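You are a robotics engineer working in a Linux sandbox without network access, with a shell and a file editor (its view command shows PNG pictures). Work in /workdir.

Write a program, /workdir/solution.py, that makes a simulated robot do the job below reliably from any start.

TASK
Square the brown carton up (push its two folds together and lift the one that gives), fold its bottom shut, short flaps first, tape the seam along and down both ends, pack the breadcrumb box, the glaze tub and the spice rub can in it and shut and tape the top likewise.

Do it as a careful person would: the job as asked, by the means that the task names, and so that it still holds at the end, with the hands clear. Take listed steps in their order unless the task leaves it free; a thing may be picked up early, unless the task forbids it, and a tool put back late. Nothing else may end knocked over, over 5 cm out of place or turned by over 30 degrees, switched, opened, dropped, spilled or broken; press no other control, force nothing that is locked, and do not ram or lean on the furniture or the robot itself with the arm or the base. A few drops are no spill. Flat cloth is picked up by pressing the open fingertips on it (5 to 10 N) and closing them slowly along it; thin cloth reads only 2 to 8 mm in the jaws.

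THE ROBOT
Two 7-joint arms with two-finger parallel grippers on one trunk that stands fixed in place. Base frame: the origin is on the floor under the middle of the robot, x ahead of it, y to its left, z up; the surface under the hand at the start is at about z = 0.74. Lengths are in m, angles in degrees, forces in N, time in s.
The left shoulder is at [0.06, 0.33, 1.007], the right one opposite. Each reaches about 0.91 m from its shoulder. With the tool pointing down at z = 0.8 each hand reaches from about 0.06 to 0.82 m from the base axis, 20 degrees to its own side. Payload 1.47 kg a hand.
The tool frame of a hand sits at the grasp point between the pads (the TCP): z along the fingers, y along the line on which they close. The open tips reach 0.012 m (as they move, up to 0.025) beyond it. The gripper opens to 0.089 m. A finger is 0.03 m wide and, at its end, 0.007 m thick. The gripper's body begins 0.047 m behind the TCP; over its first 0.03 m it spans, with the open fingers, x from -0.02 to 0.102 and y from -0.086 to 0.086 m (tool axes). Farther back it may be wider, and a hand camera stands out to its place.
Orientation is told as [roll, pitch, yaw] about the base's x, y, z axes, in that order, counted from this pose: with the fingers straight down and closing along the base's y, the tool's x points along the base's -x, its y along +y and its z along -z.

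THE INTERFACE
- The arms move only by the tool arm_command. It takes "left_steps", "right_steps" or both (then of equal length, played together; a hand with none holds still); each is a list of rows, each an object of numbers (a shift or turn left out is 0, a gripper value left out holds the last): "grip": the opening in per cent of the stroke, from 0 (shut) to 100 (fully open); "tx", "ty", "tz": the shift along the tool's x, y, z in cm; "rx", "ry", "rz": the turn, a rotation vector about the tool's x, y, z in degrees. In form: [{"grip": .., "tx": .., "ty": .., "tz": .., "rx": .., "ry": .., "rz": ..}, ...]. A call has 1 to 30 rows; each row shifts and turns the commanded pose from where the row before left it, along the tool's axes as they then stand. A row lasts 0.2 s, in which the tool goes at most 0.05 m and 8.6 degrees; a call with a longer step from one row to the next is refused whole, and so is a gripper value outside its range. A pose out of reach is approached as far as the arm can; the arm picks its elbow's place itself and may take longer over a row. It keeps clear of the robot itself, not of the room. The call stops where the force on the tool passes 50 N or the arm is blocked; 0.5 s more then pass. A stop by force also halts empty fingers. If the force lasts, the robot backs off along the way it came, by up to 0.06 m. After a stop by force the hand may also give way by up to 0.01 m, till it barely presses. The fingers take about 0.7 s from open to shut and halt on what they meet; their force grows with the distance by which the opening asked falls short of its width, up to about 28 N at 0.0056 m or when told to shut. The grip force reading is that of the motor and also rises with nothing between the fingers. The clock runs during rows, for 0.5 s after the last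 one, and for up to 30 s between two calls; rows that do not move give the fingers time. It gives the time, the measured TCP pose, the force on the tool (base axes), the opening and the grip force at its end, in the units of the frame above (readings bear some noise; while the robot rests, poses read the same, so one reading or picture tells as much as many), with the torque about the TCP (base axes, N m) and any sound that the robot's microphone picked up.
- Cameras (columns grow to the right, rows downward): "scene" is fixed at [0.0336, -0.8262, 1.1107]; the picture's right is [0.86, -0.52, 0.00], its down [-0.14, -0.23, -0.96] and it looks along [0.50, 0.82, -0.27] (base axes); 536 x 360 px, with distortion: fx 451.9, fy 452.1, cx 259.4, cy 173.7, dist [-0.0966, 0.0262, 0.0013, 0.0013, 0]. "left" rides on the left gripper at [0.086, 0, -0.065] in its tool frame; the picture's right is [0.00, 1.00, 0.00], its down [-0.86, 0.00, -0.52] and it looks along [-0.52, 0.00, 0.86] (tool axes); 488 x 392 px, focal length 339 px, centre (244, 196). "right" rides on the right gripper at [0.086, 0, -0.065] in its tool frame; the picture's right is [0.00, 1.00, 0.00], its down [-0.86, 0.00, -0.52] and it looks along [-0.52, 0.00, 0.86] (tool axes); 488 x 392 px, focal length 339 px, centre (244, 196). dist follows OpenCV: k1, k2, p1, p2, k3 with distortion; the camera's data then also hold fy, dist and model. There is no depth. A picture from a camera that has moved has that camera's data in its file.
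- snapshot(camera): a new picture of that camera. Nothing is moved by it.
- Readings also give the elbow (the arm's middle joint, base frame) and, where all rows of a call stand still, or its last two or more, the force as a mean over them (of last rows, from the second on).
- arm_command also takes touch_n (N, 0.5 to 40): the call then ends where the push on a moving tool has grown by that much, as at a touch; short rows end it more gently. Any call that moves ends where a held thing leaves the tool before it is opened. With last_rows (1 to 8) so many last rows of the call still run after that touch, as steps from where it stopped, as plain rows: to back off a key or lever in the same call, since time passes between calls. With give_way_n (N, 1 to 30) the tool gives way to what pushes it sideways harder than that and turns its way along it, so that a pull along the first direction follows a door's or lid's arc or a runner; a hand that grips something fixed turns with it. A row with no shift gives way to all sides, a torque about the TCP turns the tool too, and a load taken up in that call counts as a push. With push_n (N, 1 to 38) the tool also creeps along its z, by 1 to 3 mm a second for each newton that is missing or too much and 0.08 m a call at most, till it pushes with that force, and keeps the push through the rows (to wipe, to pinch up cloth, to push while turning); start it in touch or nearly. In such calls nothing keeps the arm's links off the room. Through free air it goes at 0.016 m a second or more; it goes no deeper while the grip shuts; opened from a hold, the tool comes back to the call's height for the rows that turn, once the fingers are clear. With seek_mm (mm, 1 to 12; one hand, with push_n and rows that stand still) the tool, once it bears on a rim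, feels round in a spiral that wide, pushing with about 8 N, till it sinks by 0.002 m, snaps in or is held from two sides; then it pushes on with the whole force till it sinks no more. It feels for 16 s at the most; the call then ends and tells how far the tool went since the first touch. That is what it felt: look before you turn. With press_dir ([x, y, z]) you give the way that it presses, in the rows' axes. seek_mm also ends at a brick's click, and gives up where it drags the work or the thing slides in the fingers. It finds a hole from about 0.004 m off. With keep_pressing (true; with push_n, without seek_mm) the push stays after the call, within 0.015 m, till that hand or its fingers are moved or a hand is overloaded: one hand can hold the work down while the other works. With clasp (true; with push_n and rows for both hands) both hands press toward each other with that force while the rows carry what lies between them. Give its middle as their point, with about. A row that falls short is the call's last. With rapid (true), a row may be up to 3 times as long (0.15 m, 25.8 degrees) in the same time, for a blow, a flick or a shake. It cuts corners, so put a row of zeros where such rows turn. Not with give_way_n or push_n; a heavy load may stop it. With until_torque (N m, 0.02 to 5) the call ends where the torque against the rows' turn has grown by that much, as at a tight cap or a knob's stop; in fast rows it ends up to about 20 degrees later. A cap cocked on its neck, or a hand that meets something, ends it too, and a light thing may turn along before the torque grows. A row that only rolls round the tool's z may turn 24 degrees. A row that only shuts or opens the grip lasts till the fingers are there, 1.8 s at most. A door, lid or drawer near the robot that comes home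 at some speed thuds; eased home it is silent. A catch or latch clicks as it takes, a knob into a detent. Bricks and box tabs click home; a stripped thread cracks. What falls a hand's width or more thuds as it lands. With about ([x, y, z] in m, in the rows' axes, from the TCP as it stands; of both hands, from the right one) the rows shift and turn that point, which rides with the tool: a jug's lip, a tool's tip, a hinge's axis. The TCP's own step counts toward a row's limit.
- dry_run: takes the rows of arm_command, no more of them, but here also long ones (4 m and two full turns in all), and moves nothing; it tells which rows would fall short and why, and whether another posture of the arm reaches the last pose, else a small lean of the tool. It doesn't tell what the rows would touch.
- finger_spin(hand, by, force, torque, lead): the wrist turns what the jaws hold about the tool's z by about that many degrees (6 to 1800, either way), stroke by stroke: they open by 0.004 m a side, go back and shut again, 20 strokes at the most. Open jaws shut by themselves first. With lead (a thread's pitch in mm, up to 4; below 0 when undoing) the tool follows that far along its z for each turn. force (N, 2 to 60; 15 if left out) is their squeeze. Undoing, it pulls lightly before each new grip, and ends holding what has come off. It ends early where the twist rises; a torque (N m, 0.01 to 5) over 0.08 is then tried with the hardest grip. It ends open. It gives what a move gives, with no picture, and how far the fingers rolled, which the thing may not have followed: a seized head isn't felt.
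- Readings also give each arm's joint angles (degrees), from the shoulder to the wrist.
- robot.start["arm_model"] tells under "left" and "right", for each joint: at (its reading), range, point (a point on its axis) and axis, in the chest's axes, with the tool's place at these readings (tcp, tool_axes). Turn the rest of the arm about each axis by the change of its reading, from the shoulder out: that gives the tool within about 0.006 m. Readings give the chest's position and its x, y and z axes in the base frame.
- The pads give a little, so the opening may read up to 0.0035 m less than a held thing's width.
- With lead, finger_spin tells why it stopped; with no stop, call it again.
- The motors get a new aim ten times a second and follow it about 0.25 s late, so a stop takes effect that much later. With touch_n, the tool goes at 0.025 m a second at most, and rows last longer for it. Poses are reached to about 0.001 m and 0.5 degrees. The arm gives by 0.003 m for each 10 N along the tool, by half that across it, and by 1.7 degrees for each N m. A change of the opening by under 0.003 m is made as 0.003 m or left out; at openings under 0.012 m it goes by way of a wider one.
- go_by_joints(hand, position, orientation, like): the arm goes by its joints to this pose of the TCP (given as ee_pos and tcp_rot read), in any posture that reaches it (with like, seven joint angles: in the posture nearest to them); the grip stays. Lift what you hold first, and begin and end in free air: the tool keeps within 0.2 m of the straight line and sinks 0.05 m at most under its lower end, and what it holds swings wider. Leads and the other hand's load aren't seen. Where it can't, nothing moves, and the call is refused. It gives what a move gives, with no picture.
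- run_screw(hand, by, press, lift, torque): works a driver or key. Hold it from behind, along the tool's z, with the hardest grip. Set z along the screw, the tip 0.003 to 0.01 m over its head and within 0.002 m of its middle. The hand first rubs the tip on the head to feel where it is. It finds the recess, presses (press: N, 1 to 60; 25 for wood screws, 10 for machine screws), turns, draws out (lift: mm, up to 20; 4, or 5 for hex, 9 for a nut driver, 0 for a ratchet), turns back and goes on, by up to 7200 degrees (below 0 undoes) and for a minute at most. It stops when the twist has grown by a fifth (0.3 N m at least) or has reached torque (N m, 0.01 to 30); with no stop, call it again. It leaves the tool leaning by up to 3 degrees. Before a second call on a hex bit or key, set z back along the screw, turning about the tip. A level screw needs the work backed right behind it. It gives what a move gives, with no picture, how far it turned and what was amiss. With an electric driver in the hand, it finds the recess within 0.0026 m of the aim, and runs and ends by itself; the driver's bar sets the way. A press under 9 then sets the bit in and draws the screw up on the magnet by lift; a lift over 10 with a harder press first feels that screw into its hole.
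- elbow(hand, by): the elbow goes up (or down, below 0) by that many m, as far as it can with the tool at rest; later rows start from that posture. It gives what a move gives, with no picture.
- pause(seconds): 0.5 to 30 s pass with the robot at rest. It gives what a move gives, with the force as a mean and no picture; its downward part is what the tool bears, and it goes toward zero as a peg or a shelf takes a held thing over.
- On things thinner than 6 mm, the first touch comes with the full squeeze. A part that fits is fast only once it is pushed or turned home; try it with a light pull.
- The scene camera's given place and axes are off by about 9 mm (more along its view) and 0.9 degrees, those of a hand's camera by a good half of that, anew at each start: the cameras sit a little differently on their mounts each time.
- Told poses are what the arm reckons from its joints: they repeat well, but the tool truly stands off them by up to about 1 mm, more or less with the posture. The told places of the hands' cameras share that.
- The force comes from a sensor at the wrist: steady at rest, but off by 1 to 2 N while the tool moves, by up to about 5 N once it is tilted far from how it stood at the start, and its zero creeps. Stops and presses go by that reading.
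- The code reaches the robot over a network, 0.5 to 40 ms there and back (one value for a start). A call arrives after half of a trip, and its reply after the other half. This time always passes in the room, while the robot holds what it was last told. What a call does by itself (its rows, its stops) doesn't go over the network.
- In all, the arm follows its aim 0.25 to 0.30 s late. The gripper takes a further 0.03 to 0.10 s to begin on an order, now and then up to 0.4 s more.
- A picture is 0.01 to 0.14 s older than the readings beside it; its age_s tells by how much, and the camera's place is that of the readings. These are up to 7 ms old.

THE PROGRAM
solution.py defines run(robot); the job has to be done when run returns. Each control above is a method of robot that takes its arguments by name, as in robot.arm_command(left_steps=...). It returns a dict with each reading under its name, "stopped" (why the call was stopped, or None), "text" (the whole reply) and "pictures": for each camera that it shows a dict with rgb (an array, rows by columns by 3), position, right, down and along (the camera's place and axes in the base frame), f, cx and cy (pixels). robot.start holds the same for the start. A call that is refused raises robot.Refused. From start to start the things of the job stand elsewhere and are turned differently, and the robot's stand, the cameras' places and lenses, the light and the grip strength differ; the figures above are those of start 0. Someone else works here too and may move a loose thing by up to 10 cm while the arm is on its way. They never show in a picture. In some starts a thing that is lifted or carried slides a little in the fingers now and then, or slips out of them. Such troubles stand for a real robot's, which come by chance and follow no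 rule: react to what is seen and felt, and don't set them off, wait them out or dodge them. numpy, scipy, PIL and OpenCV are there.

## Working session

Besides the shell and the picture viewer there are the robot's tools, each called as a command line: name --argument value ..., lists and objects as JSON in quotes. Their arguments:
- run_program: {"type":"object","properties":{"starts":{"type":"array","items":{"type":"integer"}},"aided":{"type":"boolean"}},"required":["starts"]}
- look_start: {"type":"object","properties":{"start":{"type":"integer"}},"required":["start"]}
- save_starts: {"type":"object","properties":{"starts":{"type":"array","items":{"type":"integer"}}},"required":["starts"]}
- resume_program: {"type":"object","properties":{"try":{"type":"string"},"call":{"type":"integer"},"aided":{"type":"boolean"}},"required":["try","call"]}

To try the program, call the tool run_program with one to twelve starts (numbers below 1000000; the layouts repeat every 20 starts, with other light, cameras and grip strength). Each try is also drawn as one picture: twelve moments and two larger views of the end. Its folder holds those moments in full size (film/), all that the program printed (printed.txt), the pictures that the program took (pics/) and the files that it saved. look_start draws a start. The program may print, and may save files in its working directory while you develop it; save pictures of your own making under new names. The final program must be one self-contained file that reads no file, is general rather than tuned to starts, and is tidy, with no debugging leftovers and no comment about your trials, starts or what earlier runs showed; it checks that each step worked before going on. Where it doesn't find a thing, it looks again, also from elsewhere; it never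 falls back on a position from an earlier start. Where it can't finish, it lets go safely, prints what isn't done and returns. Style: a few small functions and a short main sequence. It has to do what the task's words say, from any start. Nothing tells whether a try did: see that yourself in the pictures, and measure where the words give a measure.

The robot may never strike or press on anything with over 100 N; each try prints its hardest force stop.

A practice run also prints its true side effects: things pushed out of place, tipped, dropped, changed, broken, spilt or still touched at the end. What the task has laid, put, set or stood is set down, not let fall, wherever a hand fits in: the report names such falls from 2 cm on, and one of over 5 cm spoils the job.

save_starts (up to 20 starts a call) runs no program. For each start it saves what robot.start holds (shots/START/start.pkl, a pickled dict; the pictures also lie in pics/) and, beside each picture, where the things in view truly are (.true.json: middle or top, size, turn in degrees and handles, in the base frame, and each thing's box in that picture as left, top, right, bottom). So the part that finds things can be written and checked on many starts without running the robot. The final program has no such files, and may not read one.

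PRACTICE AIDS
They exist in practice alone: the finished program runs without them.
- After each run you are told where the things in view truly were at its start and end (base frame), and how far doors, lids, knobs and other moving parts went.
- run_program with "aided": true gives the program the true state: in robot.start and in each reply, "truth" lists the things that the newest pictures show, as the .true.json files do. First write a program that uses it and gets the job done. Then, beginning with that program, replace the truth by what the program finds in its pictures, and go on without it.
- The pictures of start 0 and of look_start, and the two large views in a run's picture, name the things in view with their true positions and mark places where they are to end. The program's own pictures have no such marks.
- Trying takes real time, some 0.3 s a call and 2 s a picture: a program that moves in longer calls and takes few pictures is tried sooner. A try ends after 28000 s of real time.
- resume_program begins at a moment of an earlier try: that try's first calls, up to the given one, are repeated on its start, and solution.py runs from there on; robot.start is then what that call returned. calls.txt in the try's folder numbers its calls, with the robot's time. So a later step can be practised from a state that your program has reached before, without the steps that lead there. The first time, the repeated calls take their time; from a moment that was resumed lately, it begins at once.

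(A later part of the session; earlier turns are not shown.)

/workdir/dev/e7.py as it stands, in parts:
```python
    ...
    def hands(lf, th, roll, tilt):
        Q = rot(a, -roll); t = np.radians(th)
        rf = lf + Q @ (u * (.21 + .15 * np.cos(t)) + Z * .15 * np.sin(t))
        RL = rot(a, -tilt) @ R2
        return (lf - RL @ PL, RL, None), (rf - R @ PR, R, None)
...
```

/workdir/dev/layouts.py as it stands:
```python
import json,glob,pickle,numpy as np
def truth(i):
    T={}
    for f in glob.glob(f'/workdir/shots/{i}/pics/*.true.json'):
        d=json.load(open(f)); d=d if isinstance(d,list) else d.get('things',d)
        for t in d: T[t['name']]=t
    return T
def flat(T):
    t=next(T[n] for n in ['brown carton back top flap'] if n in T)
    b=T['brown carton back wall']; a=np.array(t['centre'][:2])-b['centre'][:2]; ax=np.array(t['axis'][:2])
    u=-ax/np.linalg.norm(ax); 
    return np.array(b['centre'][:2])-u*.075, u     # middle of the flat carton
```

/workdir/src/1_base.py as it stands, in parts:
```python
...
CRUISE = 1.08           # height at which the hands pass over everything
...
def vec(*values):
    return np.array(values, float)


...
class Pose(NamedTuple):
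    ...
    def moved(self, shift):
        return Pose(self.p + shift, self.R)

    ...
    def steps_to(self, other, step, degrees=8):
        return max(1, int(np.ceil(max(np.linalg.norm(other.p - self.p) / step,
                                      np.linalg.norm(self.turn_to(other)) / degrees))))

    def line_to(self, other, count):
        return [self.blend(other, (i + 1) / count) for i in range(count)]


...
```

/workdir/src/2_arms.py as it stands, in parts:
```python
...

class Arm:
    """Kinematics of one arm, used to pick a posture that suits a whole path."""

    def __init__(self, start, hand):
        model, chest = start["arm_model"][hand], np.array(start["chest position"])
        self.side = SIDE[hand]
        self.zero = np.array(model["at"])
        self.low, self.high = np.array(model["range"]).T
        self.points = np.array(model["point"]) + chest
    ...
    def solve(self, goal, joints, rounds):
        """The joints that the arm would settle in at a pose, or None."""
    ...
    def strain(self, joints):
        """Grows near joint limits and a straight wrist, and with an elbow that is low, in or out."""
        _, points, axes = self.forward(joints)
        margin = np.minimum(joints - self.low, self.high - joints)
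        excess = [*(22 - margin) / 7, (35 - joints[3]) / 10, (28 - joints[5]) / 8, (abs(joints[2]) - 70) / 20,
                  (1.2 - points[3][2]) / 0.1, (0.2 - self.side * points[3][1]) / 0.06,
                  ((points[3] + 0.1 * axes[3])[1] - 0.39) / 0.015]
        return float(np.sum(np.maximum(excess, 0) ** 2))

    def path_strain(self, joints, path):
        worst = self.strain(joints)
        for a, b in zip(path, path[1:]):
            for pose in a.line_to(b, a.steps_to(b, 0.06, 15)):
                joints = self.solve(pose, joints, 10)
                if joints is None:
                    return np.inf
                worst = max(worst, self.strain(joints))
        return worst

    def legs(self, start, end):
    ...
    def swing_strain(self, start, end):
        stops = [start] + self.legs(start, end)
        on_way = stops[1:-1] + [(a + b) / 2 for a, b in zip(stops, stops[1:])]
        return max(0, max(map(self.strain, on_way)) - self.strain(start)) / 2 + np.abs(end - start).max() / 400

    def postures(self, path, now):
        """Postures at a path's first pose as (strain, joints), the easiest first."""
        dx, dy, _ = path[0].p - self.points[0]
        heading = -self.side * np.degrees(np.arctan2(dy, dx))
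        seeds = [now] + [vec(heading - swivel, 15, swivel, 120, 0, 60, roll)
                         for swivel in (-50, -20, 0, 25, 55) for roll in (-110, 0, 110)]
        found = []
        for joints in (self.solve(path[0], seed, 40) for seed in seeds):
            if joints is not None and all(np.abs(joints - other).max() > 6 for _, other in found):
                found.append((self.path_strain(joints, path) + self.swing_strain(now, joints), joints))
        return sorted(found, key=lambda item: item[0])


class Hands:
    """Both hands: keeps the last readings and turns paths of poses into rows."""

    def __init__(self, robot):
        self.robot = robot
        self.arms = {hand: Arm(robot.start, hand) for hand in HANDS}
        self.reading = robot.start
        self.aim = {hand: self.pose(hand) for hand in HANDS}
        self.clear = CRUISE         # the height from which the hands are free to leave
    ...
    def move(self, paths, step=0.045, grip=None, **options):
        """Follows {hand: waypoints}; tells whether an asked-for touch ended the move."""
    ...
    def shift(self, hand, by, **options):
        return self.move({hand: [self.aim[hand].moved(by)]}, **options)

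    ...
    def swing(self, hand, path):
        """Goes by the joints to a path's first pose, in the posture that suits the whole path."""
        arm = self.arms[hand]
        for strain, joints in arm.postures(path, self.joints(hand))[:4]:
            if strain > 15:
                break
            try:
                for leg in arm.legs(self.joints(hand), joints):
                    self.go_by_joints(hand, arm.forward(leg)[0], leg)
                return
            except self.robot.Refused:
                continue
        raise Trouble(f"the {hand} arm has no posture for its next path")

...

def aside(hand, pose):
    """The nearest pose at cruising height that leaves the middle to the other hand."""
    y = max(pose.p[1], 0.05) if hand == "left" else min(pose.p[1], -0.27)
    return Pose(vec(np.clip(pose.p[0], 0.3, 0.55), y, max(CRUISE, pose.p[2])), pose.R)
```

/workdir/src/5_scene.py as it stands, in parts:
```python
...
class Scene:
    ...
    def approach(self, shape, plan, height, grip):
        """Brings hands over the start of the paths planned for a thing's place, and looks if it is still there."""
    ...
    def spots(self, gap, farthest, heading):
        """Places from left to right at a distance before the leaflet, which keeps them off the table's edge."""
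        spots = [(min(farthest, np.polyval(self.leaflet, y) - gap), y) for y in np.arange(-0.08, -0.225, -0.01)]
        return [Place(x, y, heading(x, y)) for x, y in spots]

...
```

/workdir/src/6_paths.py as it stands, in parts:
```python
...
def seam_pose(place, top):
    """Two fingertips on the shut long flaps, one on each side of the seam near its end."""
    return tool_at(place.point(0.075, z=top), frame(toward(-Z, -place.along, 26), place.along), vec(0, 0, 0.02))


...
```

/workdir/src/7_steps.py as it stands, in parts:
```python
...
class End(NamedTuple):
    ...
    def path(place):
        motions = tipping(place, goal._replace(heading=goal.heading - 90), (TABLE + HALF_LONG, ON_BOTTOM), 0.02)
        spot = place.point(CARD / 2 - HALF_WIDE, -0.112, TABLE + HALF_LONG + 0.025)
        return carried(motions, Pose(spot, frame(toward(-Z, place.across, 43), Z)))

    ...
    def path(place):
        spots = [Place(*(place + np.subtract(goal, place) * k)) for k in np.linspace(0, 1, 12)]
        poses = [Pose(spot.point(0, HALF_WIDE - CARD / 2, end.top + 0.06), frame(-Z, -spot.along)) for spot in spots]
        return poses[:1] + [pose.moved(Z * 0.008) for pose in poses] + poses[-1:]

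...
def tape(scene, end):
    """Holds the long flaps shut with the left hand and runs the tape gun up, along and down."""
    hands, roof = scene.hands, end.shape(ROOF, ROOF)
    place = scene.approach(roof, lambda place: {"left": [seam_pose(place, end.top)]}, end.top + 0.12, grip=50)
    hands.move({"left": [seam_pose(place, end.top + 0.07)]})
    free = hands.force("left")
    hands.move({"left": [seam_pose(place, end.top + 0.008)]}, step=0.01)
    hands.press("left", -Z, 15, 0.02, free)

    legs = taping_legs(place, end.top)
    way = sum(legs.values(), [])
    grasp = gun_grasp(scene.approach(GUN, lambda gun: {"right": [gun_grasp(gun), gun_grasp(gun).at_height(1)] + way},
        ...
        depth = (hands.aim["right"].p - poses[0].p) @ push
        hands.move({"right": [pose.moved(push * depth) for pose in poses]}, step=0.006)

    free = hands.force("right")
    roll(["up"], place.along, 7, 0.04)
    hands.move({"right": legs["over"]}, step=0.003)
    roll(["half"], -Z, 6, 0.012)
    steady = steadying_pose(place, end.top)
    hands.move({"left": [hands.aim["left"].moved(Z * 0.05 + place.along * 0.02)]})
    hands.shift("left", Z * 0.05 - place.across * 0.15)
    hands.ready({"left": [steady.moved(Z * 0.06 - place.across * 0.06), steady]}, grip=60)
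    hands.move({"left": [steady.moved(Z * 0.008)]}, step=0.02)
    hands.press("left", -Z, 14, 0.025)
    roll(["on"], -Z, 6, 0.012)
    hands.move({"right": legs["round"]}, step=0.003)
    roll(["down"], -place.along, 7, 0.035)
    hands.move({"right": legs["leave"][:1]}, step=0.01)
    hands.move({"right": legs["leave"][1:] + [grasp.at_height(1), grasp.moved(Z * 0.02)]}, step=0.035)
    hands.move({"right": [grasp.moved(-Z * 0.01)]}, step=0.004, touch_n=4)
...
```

```bash
cd /workdir && sed -i 's|(abs(joints\[2\]) - 70) / 20|(abs(joints[2]) - 70) / 45|' src/2_arms.py && time V=1 LIM=6 OMP_NUM_THREADS=1 python3 dev/fake.py | grep -v "^   0l" | cut -c1-190
```

```text
 0
   2l 8 rows stand_up:99>tumble:93>move:148 p=[0.39 0.07 0.87] q=[ -9  22  21 124  49  78  95] elbow y=0.34 z=1.26 out=0.433
   5l 13 rows fold_long_flaps:200>move:148 p=[0.33 0.06 1.04] q=[ 17 -41  18 147  36  51 130] elbow y=0.36 z=1.26 out=0.444
     [lay the carton over: the left arm has no posture for its next path]
   8l 16 rows open_upward:142>approach:87>ready:231>withdraw:205 p=[0.42 0.2  1.05] q=[  25  -20   -4  123   -1   77 -159] elbow y=0.35 z=1.30 out=0.448
   15l 7 rows tape:264>ready:231>withdraw:205>move:148 p=[0.3  0.05 1.08] q=[-50  39 136 122 -49 100 -64] elbow y=0.43 z=1.26 out=0.422 t=489
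 1 S=0.44 -0.17 F=0.41 -0.13 W=0.44 -0.11 -164
   6l 12 rows tape:264>ready:231>withdraw:205>move:148 p=[0.3  0.05 1.08] q=[-54  41 139 125 -50  97 -72] elbow y=0.44 z=1.25 out=0.438
   11l 42 rows pack:221>approach:87>ready:231>withdraw:205 p=[0.4  0.05 1.08] q=[106 -29 -56 114 -17  74 145] elbow y=0.43 z=1.28 out=0.487
   15l 9 rows tape:264>ready:231>withdraw:205>move:148 p=[0.3  0.05 1.08] q=[-52  40 137 124 -50  99 -67] elbow y=0.43 z=1.26 out=0.429 t=530
 2
   2l 9 rows stand_up:99>tumble:93>move:148 p=[0.39 0.04 0.87] q=[-13  23  29 124  50  73  98] elbow y=0.34 z=1.26 out=0.434
     [lay the carton over: the left arm has no posture for its next path]
   8l 12 rows open_upward:142>approach:87>ready:231>withdraw:205 p=[0.48 0.23 1.04] q=[  32   -9  -17  114   -3   75 -164] elbow y=0.34 z=1.30 out=0.437 t=490
 3
   2l 133 rows stand_up:99>tumble:83>approach:87>ready:231 p=[0.47 0.05 1.08] q=[-58  54 121 123 112 -38 -20] elbow y=0.49 z=1.20 out=0.510
   15l 22 rows tape:264>ready:231>withdraw:205>move:148 p=[0.35 0.05 1.04] q=[-62  36 133 129 -52  83 -79] elbow y=0.44 z=1.27 out=0.457 t=534
 4
   2l 133 rows stand_up:99>tumble:83>approach:87>ready:231 p=[0.48 0.05 1.08] q=[-58  54 121 122 111 -38 -20] elbow y=0.49 z=1.20 out=0.509
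     [pack the breadcrumb box: the left arm has no posture for its next path]
   10l 7 rows pack:221>approach:87>ready:231>withdraw:205 p=[0.47 0.44 0.97] q=[-22  -9   7 126   1  63 164] elbow y=0.33 z=1.30 out=0.422
   12r 6 rows fold_short_flaps:167>approach:87>ready:231>withdraw:205 p=[ 0.46 -0.27  1.08] q=[  15  -14   -6  113   -1   81 -170] elbow y=-0.34 z=1.30 out=-0.242
   15l 22 rows tape:264>ready:231>withdraw:205>move:148 p=[0.35 0.05 1.04] q=[-62  36 133 128 -52  83 -79] elbow y=0.44 z=1.27 out=0.458 t=513
 5 S=0.42 -0.16 F=0.40 -0.14 W=0.43 -0.10 -161
   14l 10 rows fold_long_flaps:200>move:148 p=[0.36 0.09 0.97] q=[ 16 -33  15 153  42  41 114] elbow y=0.35 z=1.28 out=0.436
   15l 9 rows tape:264>ready:231>withdraw:205>move:148 p=[0.3  0.05 1.08] q=[-52  40 137 124 -50  99 -67] elbow y=0.43 z=1.26 out=0.429 t=514
 6
   2l 10 rows stand_up:99>tumble:93>move:148 p=[0.44 0.04 0.87] q=[-11  32  27 111  45  76 102] elbow y=0.34 z=1.23 out=0.438
   6l 11 rows tape:264>ready:231>withdraw:205>move:148 p=[0.3  0.05 1.08] q=[-53  40 138 124 -50  97 -70] elbow y=0.44 z=1.26 out=0.434 t=510
 7
   2l 8 rows stand_up:99>tumble:93>move:148 p=[0.37 0.08 0.87] q=[ -9  18  21 128  50  78  93] elbow y=0.33 z=1.27 out=0.433
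     [lay the carton over: the left arm has no posture for its next path]
   8l 59 rows open_upward:142>approach:87>ready:231>withdraw:205 p=[0.45 0.35 1.04] q=[  44  -22  -39  121  -14   77 -170] elbow y=0.40 z=1.29 out=0.499 t=486
 8 S=0.40 -0.08 F=0.38 -0.08 W=0.41 -0.08 -157
   2l 14 rows stand_up:99>tumble:93>move:148 p=[0.4  0.08 0.87] q=[-15  24  26 121  46  77  97] elbow y=0.35 z=1.26 out=0.447
   5l 11 rows fold_long_flaps:200>move:148 p=[0.35 0.06 1.04] q=[ 16 -37  17 145  36  51 127] elbow y=0.35 z=1.27 out=0.439
   6l 7 rows tape:264>ready:231>withdraw:205>move:148 p=[0.3  0.05 1.08] q=[-49  40 136 123 -50 101 -65] elbow y=0.43 z=1.25 out=0.422
     [lay the carton over: the left arm has no posture for its next path]
   11l 7 rows pack:221>approach:87>ready:231>withdraw:205 p=[0.37 0.05 1.08] q=[ 31 -18   5 119  12  72 123] elbow y=0.35 z=1.30 out=0.429
   15l 8 rows tape:264>ready:231>withdraw:205>move:148 p=[0.3  0.05 1.08] q=[-52  39 137 123 -49  99 -66] elbow y=0.43 z=1.26 out=0.426 t=507
 9
   15l 21 rows tape:264>ready:231>withdraw:205>move:148 p=[0.34 0.05 1.04] q=[-62  36 134 129 -51  84 -77] elbow y=0.44 z=1.27 out=0.454 t=527
10
   0r 6 rows views_from:42>withdraw:205>move:148 p=[ 0.46 -0.27  1.08] q=[  15  -14   -6  113   -1   81 -170] elbow y=-0.34 z=1.30 out=-0.242 S=0.37 -0.08 F=0.35 -0.08 W=0.38 -0.08 -154
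   2l 9 rows stand_up:99>tumble:83>approach:87>ready:235 p=[0.37 0.08 1.05] q=[ 11 -50  21 161  83  37  46] elbow y=0.35 z=1.23 out=0.434
     [lay the carton over: the left arm has no posture for its next path]
   8r 6 rows open_upward:138>approach:87>ready:231>withdraw:205 p=[ 0.46 -0.27  1.08] q=[  15  -14   -6  113   -1   81 -170] elbow y=-0.34 z=1.30 out=-0.242
   9l 7 rows pack:222>move:148 p=[0.27 0.25 0.78] q=[  -8  -21   29  169   24   42 -169] elbow y=0.30 z=1.30 out=0.390
   10l 7 rows pack:222>move:148 p=[0.41 0.37 0.79] q=[-43  -1  41 152 -24  30 -71] elbow y=0.33 z=1.30 out=0.430 t=490
11
   2l 16 rows stand_up:99>tumble:93>move:148 p=[0.43 0.08 0.87] q=[-14  28  26 116  44  78  99] elbow y=0.35 z=1.24 out=0.449
   5l 7 rows fold_long_flaps:200>move:148 p=[0.38 0.06 1.04] q=[ 14 -31  16 140  36  51 121] elbow y=0.34 z=1.29 out=0.429
   6l 9 rows tape:264>ready:231>withdraw:205>move:148 p=[0.3  0.05 1.08] q=[-52  40 137 124 -50  99 -67] elbow y=0.43 z=1.26 out=0.429
     [lay the carton over: the left arm has no posture for its next path]
   8l 95 rows open_upward:142>approach:87>ready:231>withdraw:205 p=[0.41 0.22 1.04] q=[  70  -32  -42  127  -21   80 -142] elbow y=0.46 z=1.28 out=0.536
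   15l 10 rows tape:264>ready:231>withdraw:205>move:148 p=[0.3  0.05 1.08] q=[-53  40 138 124 -50  98 -68] elbow y=0.43 z=1.26 out=0.431 t=505
12
     [tape the bottom: the right arm has no posture for its next path]
   7l 17 rows lay_over:107>tumble:83>approach:87>ready:231 p=[0.43 0.18 1.05] q=[  39  -17  -14  119   -4   77 -154] elbow y=0.36 z=1.30 out=0.453
     [tape the top: the right arm has no posture for its next path] t=367
13
   2l 14 joints stand_up:99>tumble:83>approach:87>ready:234 p=[0.44 0.05 1.13] q=[ 35 -18  -8 117  25  62  84] elbow y=0.36 z=1.30 out=0.447
   6l 23 rows tape:264>ready:231>withdraw:205>move:148 p=[0.35 0.05 1.08] q=[-60  40 136 125 -52  89 -84] elbow y=0.45 z=1.26 out=0.459 t=510
14
   2l 16 rows stand_up:99>tumble:93>move:148 p=[0.43 0.08 0.87] q=[-14  28  26 115  44  78  99] elbow y=0.35 z=1.24 out=0.450
   5l 7 rows fold_long_flaps:200>move:148 p=[0.38 0.06 1.04] q=[ 14 -30  16 140  36  51 120] elbow y=0.34 z=1.29 out=0.429
   6l 9 rows tape:264>ready:231>withdraw:205>move:148 p=[0.3  0.05 1.08] q=[-52  40 137 124 -50  99 -68] elbow y=0.43 z=1.26 out=0.429
     [lay the carton over: the left arm has no posture for its next path]
   8l 56 rows open_upward:142>approach:87>ready:231>withdraw:205 p=[0.38 0.27 1.07] q=[  35  -32  -18  128  -10   83 -159] elbow y=0.41 z=1.28 out=0.502
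   9l 7 joints pack:221>approach:87>ready:234>swing:215 p=[0.45 0.16 1.13] q=[ 20  -9  -4 102  15  88 -16] elbow y=0.33 z=1.30 out=0.429
   15l 10 rows tape:264>ready:231>withdraw:205>move:148 p=[0.3  0.05 1.08] q=[-53  40 138 124 -50  98 -68] elbow y=0.43 z=1.26 out=0.431 t=489
15
16
   5l 9 rows fold_long_flaps:200>move:148 p=[0.36 0.06 1.04] q=[ 15 -35  16 143  36  51 125] elbow y=0.35 z=1.28 out=0.436
   6l 8 rows tape:264>ready:231>withdraw:205>move:148 p=[0.3  0.05 1.08] q=[-50  40 136 123 -50 100 -66] elbow y=0.43 z=1.26 out=0.425
     [lay the carton over: the left arm has no posture for its next path]
   8l 24 rows open_upward:142>approach:87>ready:231>withdraw:205 p=[0.4  0.23 1.06] q=[  25  -24   -7  124   -3   80 -161] elbow y=0.37 z=1.30 out=0.461
   9l 6 joints pack:221>approach:87>ready:234>swing:215 p=[0.51 0.21 1.08] q=[ 11 -11   2 114   5  68 -23] elbow y=0.33 z=1.30 out=0.427
   10l 6 rows pack:226>shift:173>move:148 p=[ 0.38 -0.19  0.79] q=[-74 -57 117  99  71  59 107] elbow y=0.07 z=1.15 out=0.102
   14l 12 rows fold_long_flaps:200>move:148 p=[0.35 0.09 0.97] q=[ 17 -35  15 155  41  41 116] elbow y=0.36 z=1.27 out=0.441
   15l 9 rows tape:264>ready:231>withdraw:205>move:148 p=[0.3  0.05 1.08] q=[-53  39 137 123 -49  98 -67] elbow y=0.43 z=1.26 out=0.428 t=486
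17
   9l 8 rows pack:224>move:148 p=[0.49 0.06 0.98] q=[-37  18  72 107  -6  67 -87] elbow y=0.35 z=1.28 out=0.433 t=512
18
   2l 12 rows stand_up:99>tumble:93>move:148 p=[0.41 0.04 0.87] q=[-15  28  31 118  46  73 101] elbow y=0.35 z=1.24 out=0.442
   5l 8 rows fold_long_flaps:200>move:148 p=[0.37 0.06 1.04] q=[ 15 -33  16 142  36  51 123] elbow y=0.35 z=1.28 out=0.433
   6l 8 rows tape:264>ready:231>withdraw:205>move:148 p=[0.3  0.05 1.08] q=[-51  40 137 123 -50  99 -66] elbow y=0.43 z=1.26 out=0.427
     [lay the carton over: the left arm has no posture for its next path]
   8l 17 rows open_upward:142>approach:87>ready:231>withdraw:205 p=[0.41 0.21 1.06] q=[  26  -20   -6  122   -2   78 -159] elbow y=0.36 z=1.30 out=0.451
   15l 9 rows tape:264>ready:231>withdraw:205>move:148 p=[0.3  0.05 1.08] q=[-52  40 137 123 -50  99 -67] elbow y=0.43 z=1.26 out=0.428 t=533
19
   0r 8 rows views_from:42>withdraw:205>move:148 p=[ 0.49 -0.27  1.08] q=[   2   -8    5  107    1   81 -173] elbow y=-0.32 z=1.30 out=-0.226 S=0.48 -0.08 F=0.46 -0.08 W=0.49 -0.08 -166
     [pack the breadcrumb box: the left arm has no posture for its next path]
   12r 8 rows fold_short_flaps:167>approach:87>ready:231>withdraw:205 p=[ 0.49 -0.27  1.08] q=[   2   -8    5  107    1   81 -173] elbow y=-0.32 z=1.30 out=-0.226
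   15l 22 rows tape:264>ready:231>withdraw:205>move:148 p=[0.35 0.05 1.04] q=[-62  36 133 128 -52  83 -79] elbow y=0.44 z=1.27 out=0.457 t=500
real	2m21.412s
user	4m35.341s
sys	0m0.353s
```

```bash
cd /workdir && python3 - <<'E'
s=open('src/2_arms.py').read()
s=s.replace('''    def path_strain(self, joints, path):
        worst = self.strain(joints)
        for a, b in zip(path, path[1:]):
            for pose in a.line_to(b, a.steps_to(b, 0.06, 15)):
                joints = self.solve(pose, joints, 10)
                if joints is None:
                    return np.inf
                worst = max(worst, self.strain(joints))
        return worst
''','''    def path_strain(self, joints, poses, enough):
        worst = 0
        for pose in poses:
            joints = self.solve(pose, joints, 10)
            worst = np.inf if joints is None else max(worst, self.strain(joints))
            if worst > enough:
                return np.inf
        return worst
''')
a=s.index('        seeds = [now]'); b=s.index('class Hands')
s=s[:a]+'''        seeds = [now] + [vec(heading - swivel, 15, swivel, 120, 0, 60, roll)
                         for swivel in (0, 15, 30, -15, 45, -30, 60, -45, 80, -65, 100) for roll in (0, -110, 110)]
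        poses = path[:1]
        for pose in path[1:]:
            if poses[-1].steps_to(pose, 0.02, 6) > 1 or pose is path[-1]:
                poses += poses[-1].line_to(pose, poses[-1].steps_to(pose, 0.05, 12))
        found, least = [], MOST_STRAIN
        for joints in (self.solve(path[0], seed, 30) for seed in seeds):
            if joints is not None and all(np.abs(joints - other).max() > 5 for _, other in found):
                strain = self.path_strain(joints, poses, least + 2)
                found.append((strain + self.swing_strain(now, joints) if strain < np.inf else strain, joints))
                least = min(least, found[-1][0])
        return sorted((item for item in found if item[0] < MOST_STRAIN), key=lambda item: item[0])


'''+s[b:]
s=s.replace('''        for strain, joints in arm.postures(path, self.joints(hand))[:4]:
            if strain > 15:
                break
''','''        for _, joints in arm.postures(path, self.joints(hand))[:4]:
''')
s=s.replace('''class Arm:''','''MOST_STRAIN = 15


class Arm:''')
a=s.index('def aside')
s=s[:a]+'''def aside(hand, pose):
    """A pose at cruising height, with the fingers turned down, that leaves the middle to the other hand."""
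    y = max(pose.p[1], 0.03) if hand == "left" else min(pose.p[1], -0.28)
    upright = Rotation.align_vectors([-Z], [pose.R[:, 2]])[0].as_matrix()
    return Pose(vec(np.clip(pose.p[0], 0.42, 0.5), y, max(CRUISE, pose.p[2])), upright @ pose.R)
'''
open('src/2_arms.py','w').write(s)
s=open('src/5_scene.py').read()
s=s.replace('np.arange(-0.08, -0.225, -0.01)]','sorted(np.arange(-0.06, -0.225, -0.01), key=lambda y: abs(y + 0.116))]').replace('Places from left to right at a distance','Places at a distance')
s=s.replace('''        spots = [(min(farthest, np.polyval(self.leaflet, y) - gap), y) for y in sorted(np.arange(-0.06, -0.225, -0.01), key=lambda y: abs(y + 0.116))]
''','''        ys = sorted(np.arange(-0.06, -0.225, -0.01), key=lambda y: abs(y + 0.112))
        spots = [(min(farthest, np.polyval(self.leaflet, y) - gap), y) for y in ys]
''')
open('src/5_scene.py','w').write(s)
s=open('src/7_steps.py').read()
s=s.replace('''    place = scene.approach(roof, lambda place: {"left": [seam_pose(place, end.top)]}, end.top + 0.12, grip=50)''','''    place = scene.approach(roof, lambda place: {"left": [seam_pose(place, end.top)]}, end.top + 0.1, grip=50)''')
s=s.replace('''    hands.move({"left": [hands.aim["left"].moved(Z * 0.05 + place.along * 0.02)]})
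    hands.shift("left", Z * 0.05 - place.across * 0.15)
''','''    hands.clear = end.top + 0.06
''')
open('src/7_steps.py','w').write(s)
E
time V=1 LIM=6 OMP_NUM_THREADS=1 python3 dev/fake.py | grep -v "^   0l" | cut -c1-190
```

```text
 0
 1
   10l 8 rows pack:226>shift:181>move:156 p=[ 0.4  -0.19  0.79] q=[-74 -67 108  95  80  68 104] elbow y=0.05 z=1.11 out=0.078 t=628
 2
 3
 4
   0r 7 rows views_from:42>withdraw:213>move:156 p=[ 0.46 -0.28  1.08] q=[  15  -14   -7  113   -2   81 -172] elbow y=-0.34 z=1.30 out=-0.243 S=0.48 -0.11 F=0.46 -0.11 W=0.49 -0.11 -169 t=53
 5 S=0.42 -0.16 F=0.40 -0.14 W=0.43 -0.11 -163
   5l 128 rows fold_long_flaps:200>move:156 p=[0.38 0.04 1.04] q=[-82  45 128 139 -30  46 170] elbow y=0.51 z=1.24 out=0.555 t=541
 6
 7
 8 S=0.40 -0.11 F=0.38 -0.11 W=0.41 -0.11 -161
   10l 6 joints pack:221>approach:87>ready:240>swing:221 p=[0.5  0.28 1.08] q=[  5  -7   1 106   0  81 -84] elbow y=0.33 z=1.30 out=0.427
   14l 171 rows fold_long_flaps:200>move:156 p=[0.35 0.06 0.97] q=[-90  48 127 153 -37  37 174] elbow y=0.53 z=1.23 out=0.580 t=532
 9
10
   0r 7 rows views_from:42>withdraw:213>move:156 p=[ 0.46 -0.28  1.08] q=[  15  -14   -7  113   -2   81 -171] elbow y=-0.34 z=1.30 out=-0.243 S=0.37 -0.11 F=0.35 -0.11 W=0.38 -0.11 -157
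     [pack the breadcrumb box: the left arm has no posture for its next path]
   10l 7 rows pack:222>move:156 p=[0.41 0.37 0.79] q=[-47  -1  45 152 -24  30 -71] elbow y=0.33 z=1.30 out=0.430
   12r 7 rows fold_short_flaps:167>approach:87>ready:237>withdraw:213 p=[ 0.46 -0.28  1.08] q=[  15  -14   -7  113   -2   81 -171] elbow y=-0.34 z=1.30 out=-0.243 t=516
11
   5l 130 rows fold_long_flaps:200>move:156 p=[0.38 0.04 1.04] q=[-83  45 129 139 -30  46 171] elbow y=0.51 z=1.24 out=0.556 t=533
12
     [tape the bottom: the right arm has no posture for its next path]
   7l 17 rows lay_over:107>tumble:83>approach:87>ready:237 p=[0.43 0.18 1.04] q=[  39  -17  -15  122   -4   74 -154] elbow y=0.36 z=1.30 out=0.452 t=449
13multiprocessing.pool.RemoteTraceback: 
"""
Traceback (most recent call last):
  File "/workdir/dev/fake.py", line 62, in one
    if n==0: o+=' S=%.2f %.2f F=%.2f %.2f W=%.2f %.2f %.0f'%(*S.squaring_spot()[:2],*S.folding_spot()[:2],*S.taping_spot())
                                                              ~~~~~~~~~~~~~~~^^
  File "/workdir/src/5_scene.py", line 116, in squaring_spot
    return self.roomiest(self.spots(0.22, 0.52, lambda x, y: -90), wanted)
                         ~~~~~~~~~~^^^^^^^^^^^^^^^^^^^^^^^^^^^^^^
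  File "/workdir/src/5_scene.py", line 110, in spots
    spots = [(min(farthest, np.polyval(self.leaflet, y) - gap), y) for y in ys]
                            ~~~~~~~~~~^^^^^^^^^^^^^^^^^
TypeError: iteration over a 0-d array
"""

The above exception was the direct cause of the following exception:

Traceback (most recent call last):
  File "/workdir/dev/fake.py", line 66, in <module>
    for r in Pool(2).imap(one,[int(a) for a in sys.argv[1:]] or range(20)): print(r,flush=True)
             ~~~~~~~~~~~~^^^^^^^^^^^^^^^^^^^^^^^^^^^^^^^^^^^^^^^^^^^^^^^^^
TypeError: iteration over a 0-d array

real	2m10.807s
user	4m15.603s
sys	0m0.273s
```

```bash
cd /workdir; ls -la . src dev; wc -l src/*.py
```

```text
.:
total 60
drwxr-xr-x  9 agent agent  4096 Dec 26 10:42 .
drwxr-xr-x 22 root  root   4096 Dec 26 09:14 ..
drwxr-xr-x  2 agent agent  4096 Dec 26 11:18 dev
drwxr-xr-x  2 agent agent  4096 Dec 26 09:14 pics
drwxr-xr-x 34 agent agent  4096 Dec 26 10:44 runs
drwxr-xr-x 22 agent agent  4096 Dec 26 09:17 shots
-rw-r--r--  1 agent agent 15209 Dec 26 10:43 solution.py
drwxr-xr-x  2 agent agent  4096 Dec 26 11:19 src
drwxr-xr-x  3 agent agent  4096 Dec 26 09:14 start0
drwxr-xr-x  2 agent agent  4096 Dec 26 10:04 tmp

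dev:
total 176
drwxr-xr-x 2 agent agent 4096 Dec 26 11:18 .
drwxr-xr-x 9 agent agent 4096 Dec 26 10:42 ..
-rw-r--r-- 1 agent agent 1047 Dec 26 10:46 cal_test.py
-rw-r--r-- 1 agent agent 1554 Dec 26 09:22 cam.py
-rw-r--r-- 1 agent agent 2556 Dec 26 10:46 col_test.py
-rw-r--r-- 1 agent agent 1350 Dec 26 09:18 e1.py
-rw-r--r-- 1 agent agent 1521 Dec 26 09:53 e10.py
-rw-r--r-- 1 agent agent 1632 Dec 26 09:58 e11.py
-rw-r--r-- 1 agent agent 1353 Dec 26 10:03 e12.py
-rw-r--r-- 1 agent agent  698 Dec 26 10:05 e13.py
-rw-r--r-- 1 agent agent 1285 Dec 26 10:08 e14.py
-rw-r--r-- 1 agent agent  122 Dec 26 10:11 e15.py
-rw-r--r-- 1 agent agent 1857 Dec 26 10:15 e16.py
-rw-r--r-- 1 agent agent 1608 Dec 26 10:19 e17.py
-rw-r--r-- 1 agent agent  407 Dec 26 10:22 e18.py
-rw-r--r-- 1 agent agent  848 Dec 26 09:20 e2.py
-rw-r--r-- 1 agent agent 1680 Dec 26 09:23 e3.py
-rw-r--r-- 1 agent agent 1416 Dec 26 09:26 e4.py
-rw-r--r-- 1 agent agent 1020 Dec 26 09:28 e5.py
-rw-r--r-- 1 agent agent 1785 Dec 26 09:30 e6.py
-rw-r--r-- 1 agent agent 1868 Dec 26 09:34 e7.py
-rw-r--r-- 1 agent agent 1944 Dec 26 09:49 e8.py
-rw-r--r-- 1 agent agent 1104 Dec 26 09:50 e9.py
-rw-r--r-- 1 agent agent 4433 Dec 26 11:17 fake.py
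-rw-r--r-- 1 agent agent 1346 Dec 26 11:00 fit_test.py
-rw-r--r-- 1 agent agent  287 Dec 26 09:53 fold.py
-rw-r--r-- 1 agent agent 1206 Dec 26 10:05 gun.py
-rw-r--r-- 1 agent agent  761 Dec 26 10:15 insp.py
-rw-r--r-- 1 agent agent 4150 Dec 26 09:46 kin.py
-rwxr-xr-x 1 agent agent  104 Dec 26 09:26 last.sh
-rw-r--r-- 1 agent agent  547 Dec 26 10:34 layouts.py
-rw-r--r-- 1 agent agent 7470 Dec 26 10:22 lib0.py
-rwxr-xr-x 1 agent agent  111 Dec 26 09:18 mk.sh
-rw-r--r-- 1 agent agent  538 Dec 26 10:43 plan0.py
-rw-r--r-- 1 agent agent 1414 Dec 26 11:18 scan1.py
-rw-r--r-- 1 agent agent 1203 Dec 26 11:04 scan2.py
-rw-r--r-- 1 agent agent  799 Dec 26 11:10 scan3.py
-rw-r--r-- 1 agent agent  873 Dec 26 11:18 scan4.py
-rw-r--r-- 1 agent agent  887 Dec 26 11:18 scanlib.py
-rw-r--r-- 1 agent agent  619 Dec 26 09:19 sheet.py
-rw-r--r-- 1 agent agent 1824 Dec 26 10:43 t_survey.py

src:
total 84
drwxr-xr-x 2 agent agent  4096 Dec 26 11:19 .
drwxr-xr-x 9 agent agent  4096 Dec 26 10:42 ..
-rw-r--r-- 1 agent agent  2566 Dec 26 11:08 1_base.py
-rw-r--r-- 1 agent agent 12430 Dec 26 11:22 2_arms.py
-rw-r--r-- 1 agent agent  4372 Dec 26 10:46 3_camera.py
-rw-r--r-- 1 agent agent  9111 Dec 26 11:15 4_vision.py
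-rw-r--r-- 1 agent agent  6571 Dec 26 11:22 5_scene.py
-rw-r--r-- 1 agent agent  7124 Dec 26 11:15 6_paths.py
-rw-r--r-- 1 agent agent 13986 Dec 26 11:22 7_steps.py
-rw-r--r-- 1 agent agent   358 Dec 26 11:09 8_main.py
   90 src/1_base.py
  248 src/2_arms.py
   94 src/3_camera.py
  178 src/4_vision.py
  126 src/5_scene.py
  149 src/6_paths.py
  296 src/7_steps.py
   11 src/8_main.py
 1192 total
```

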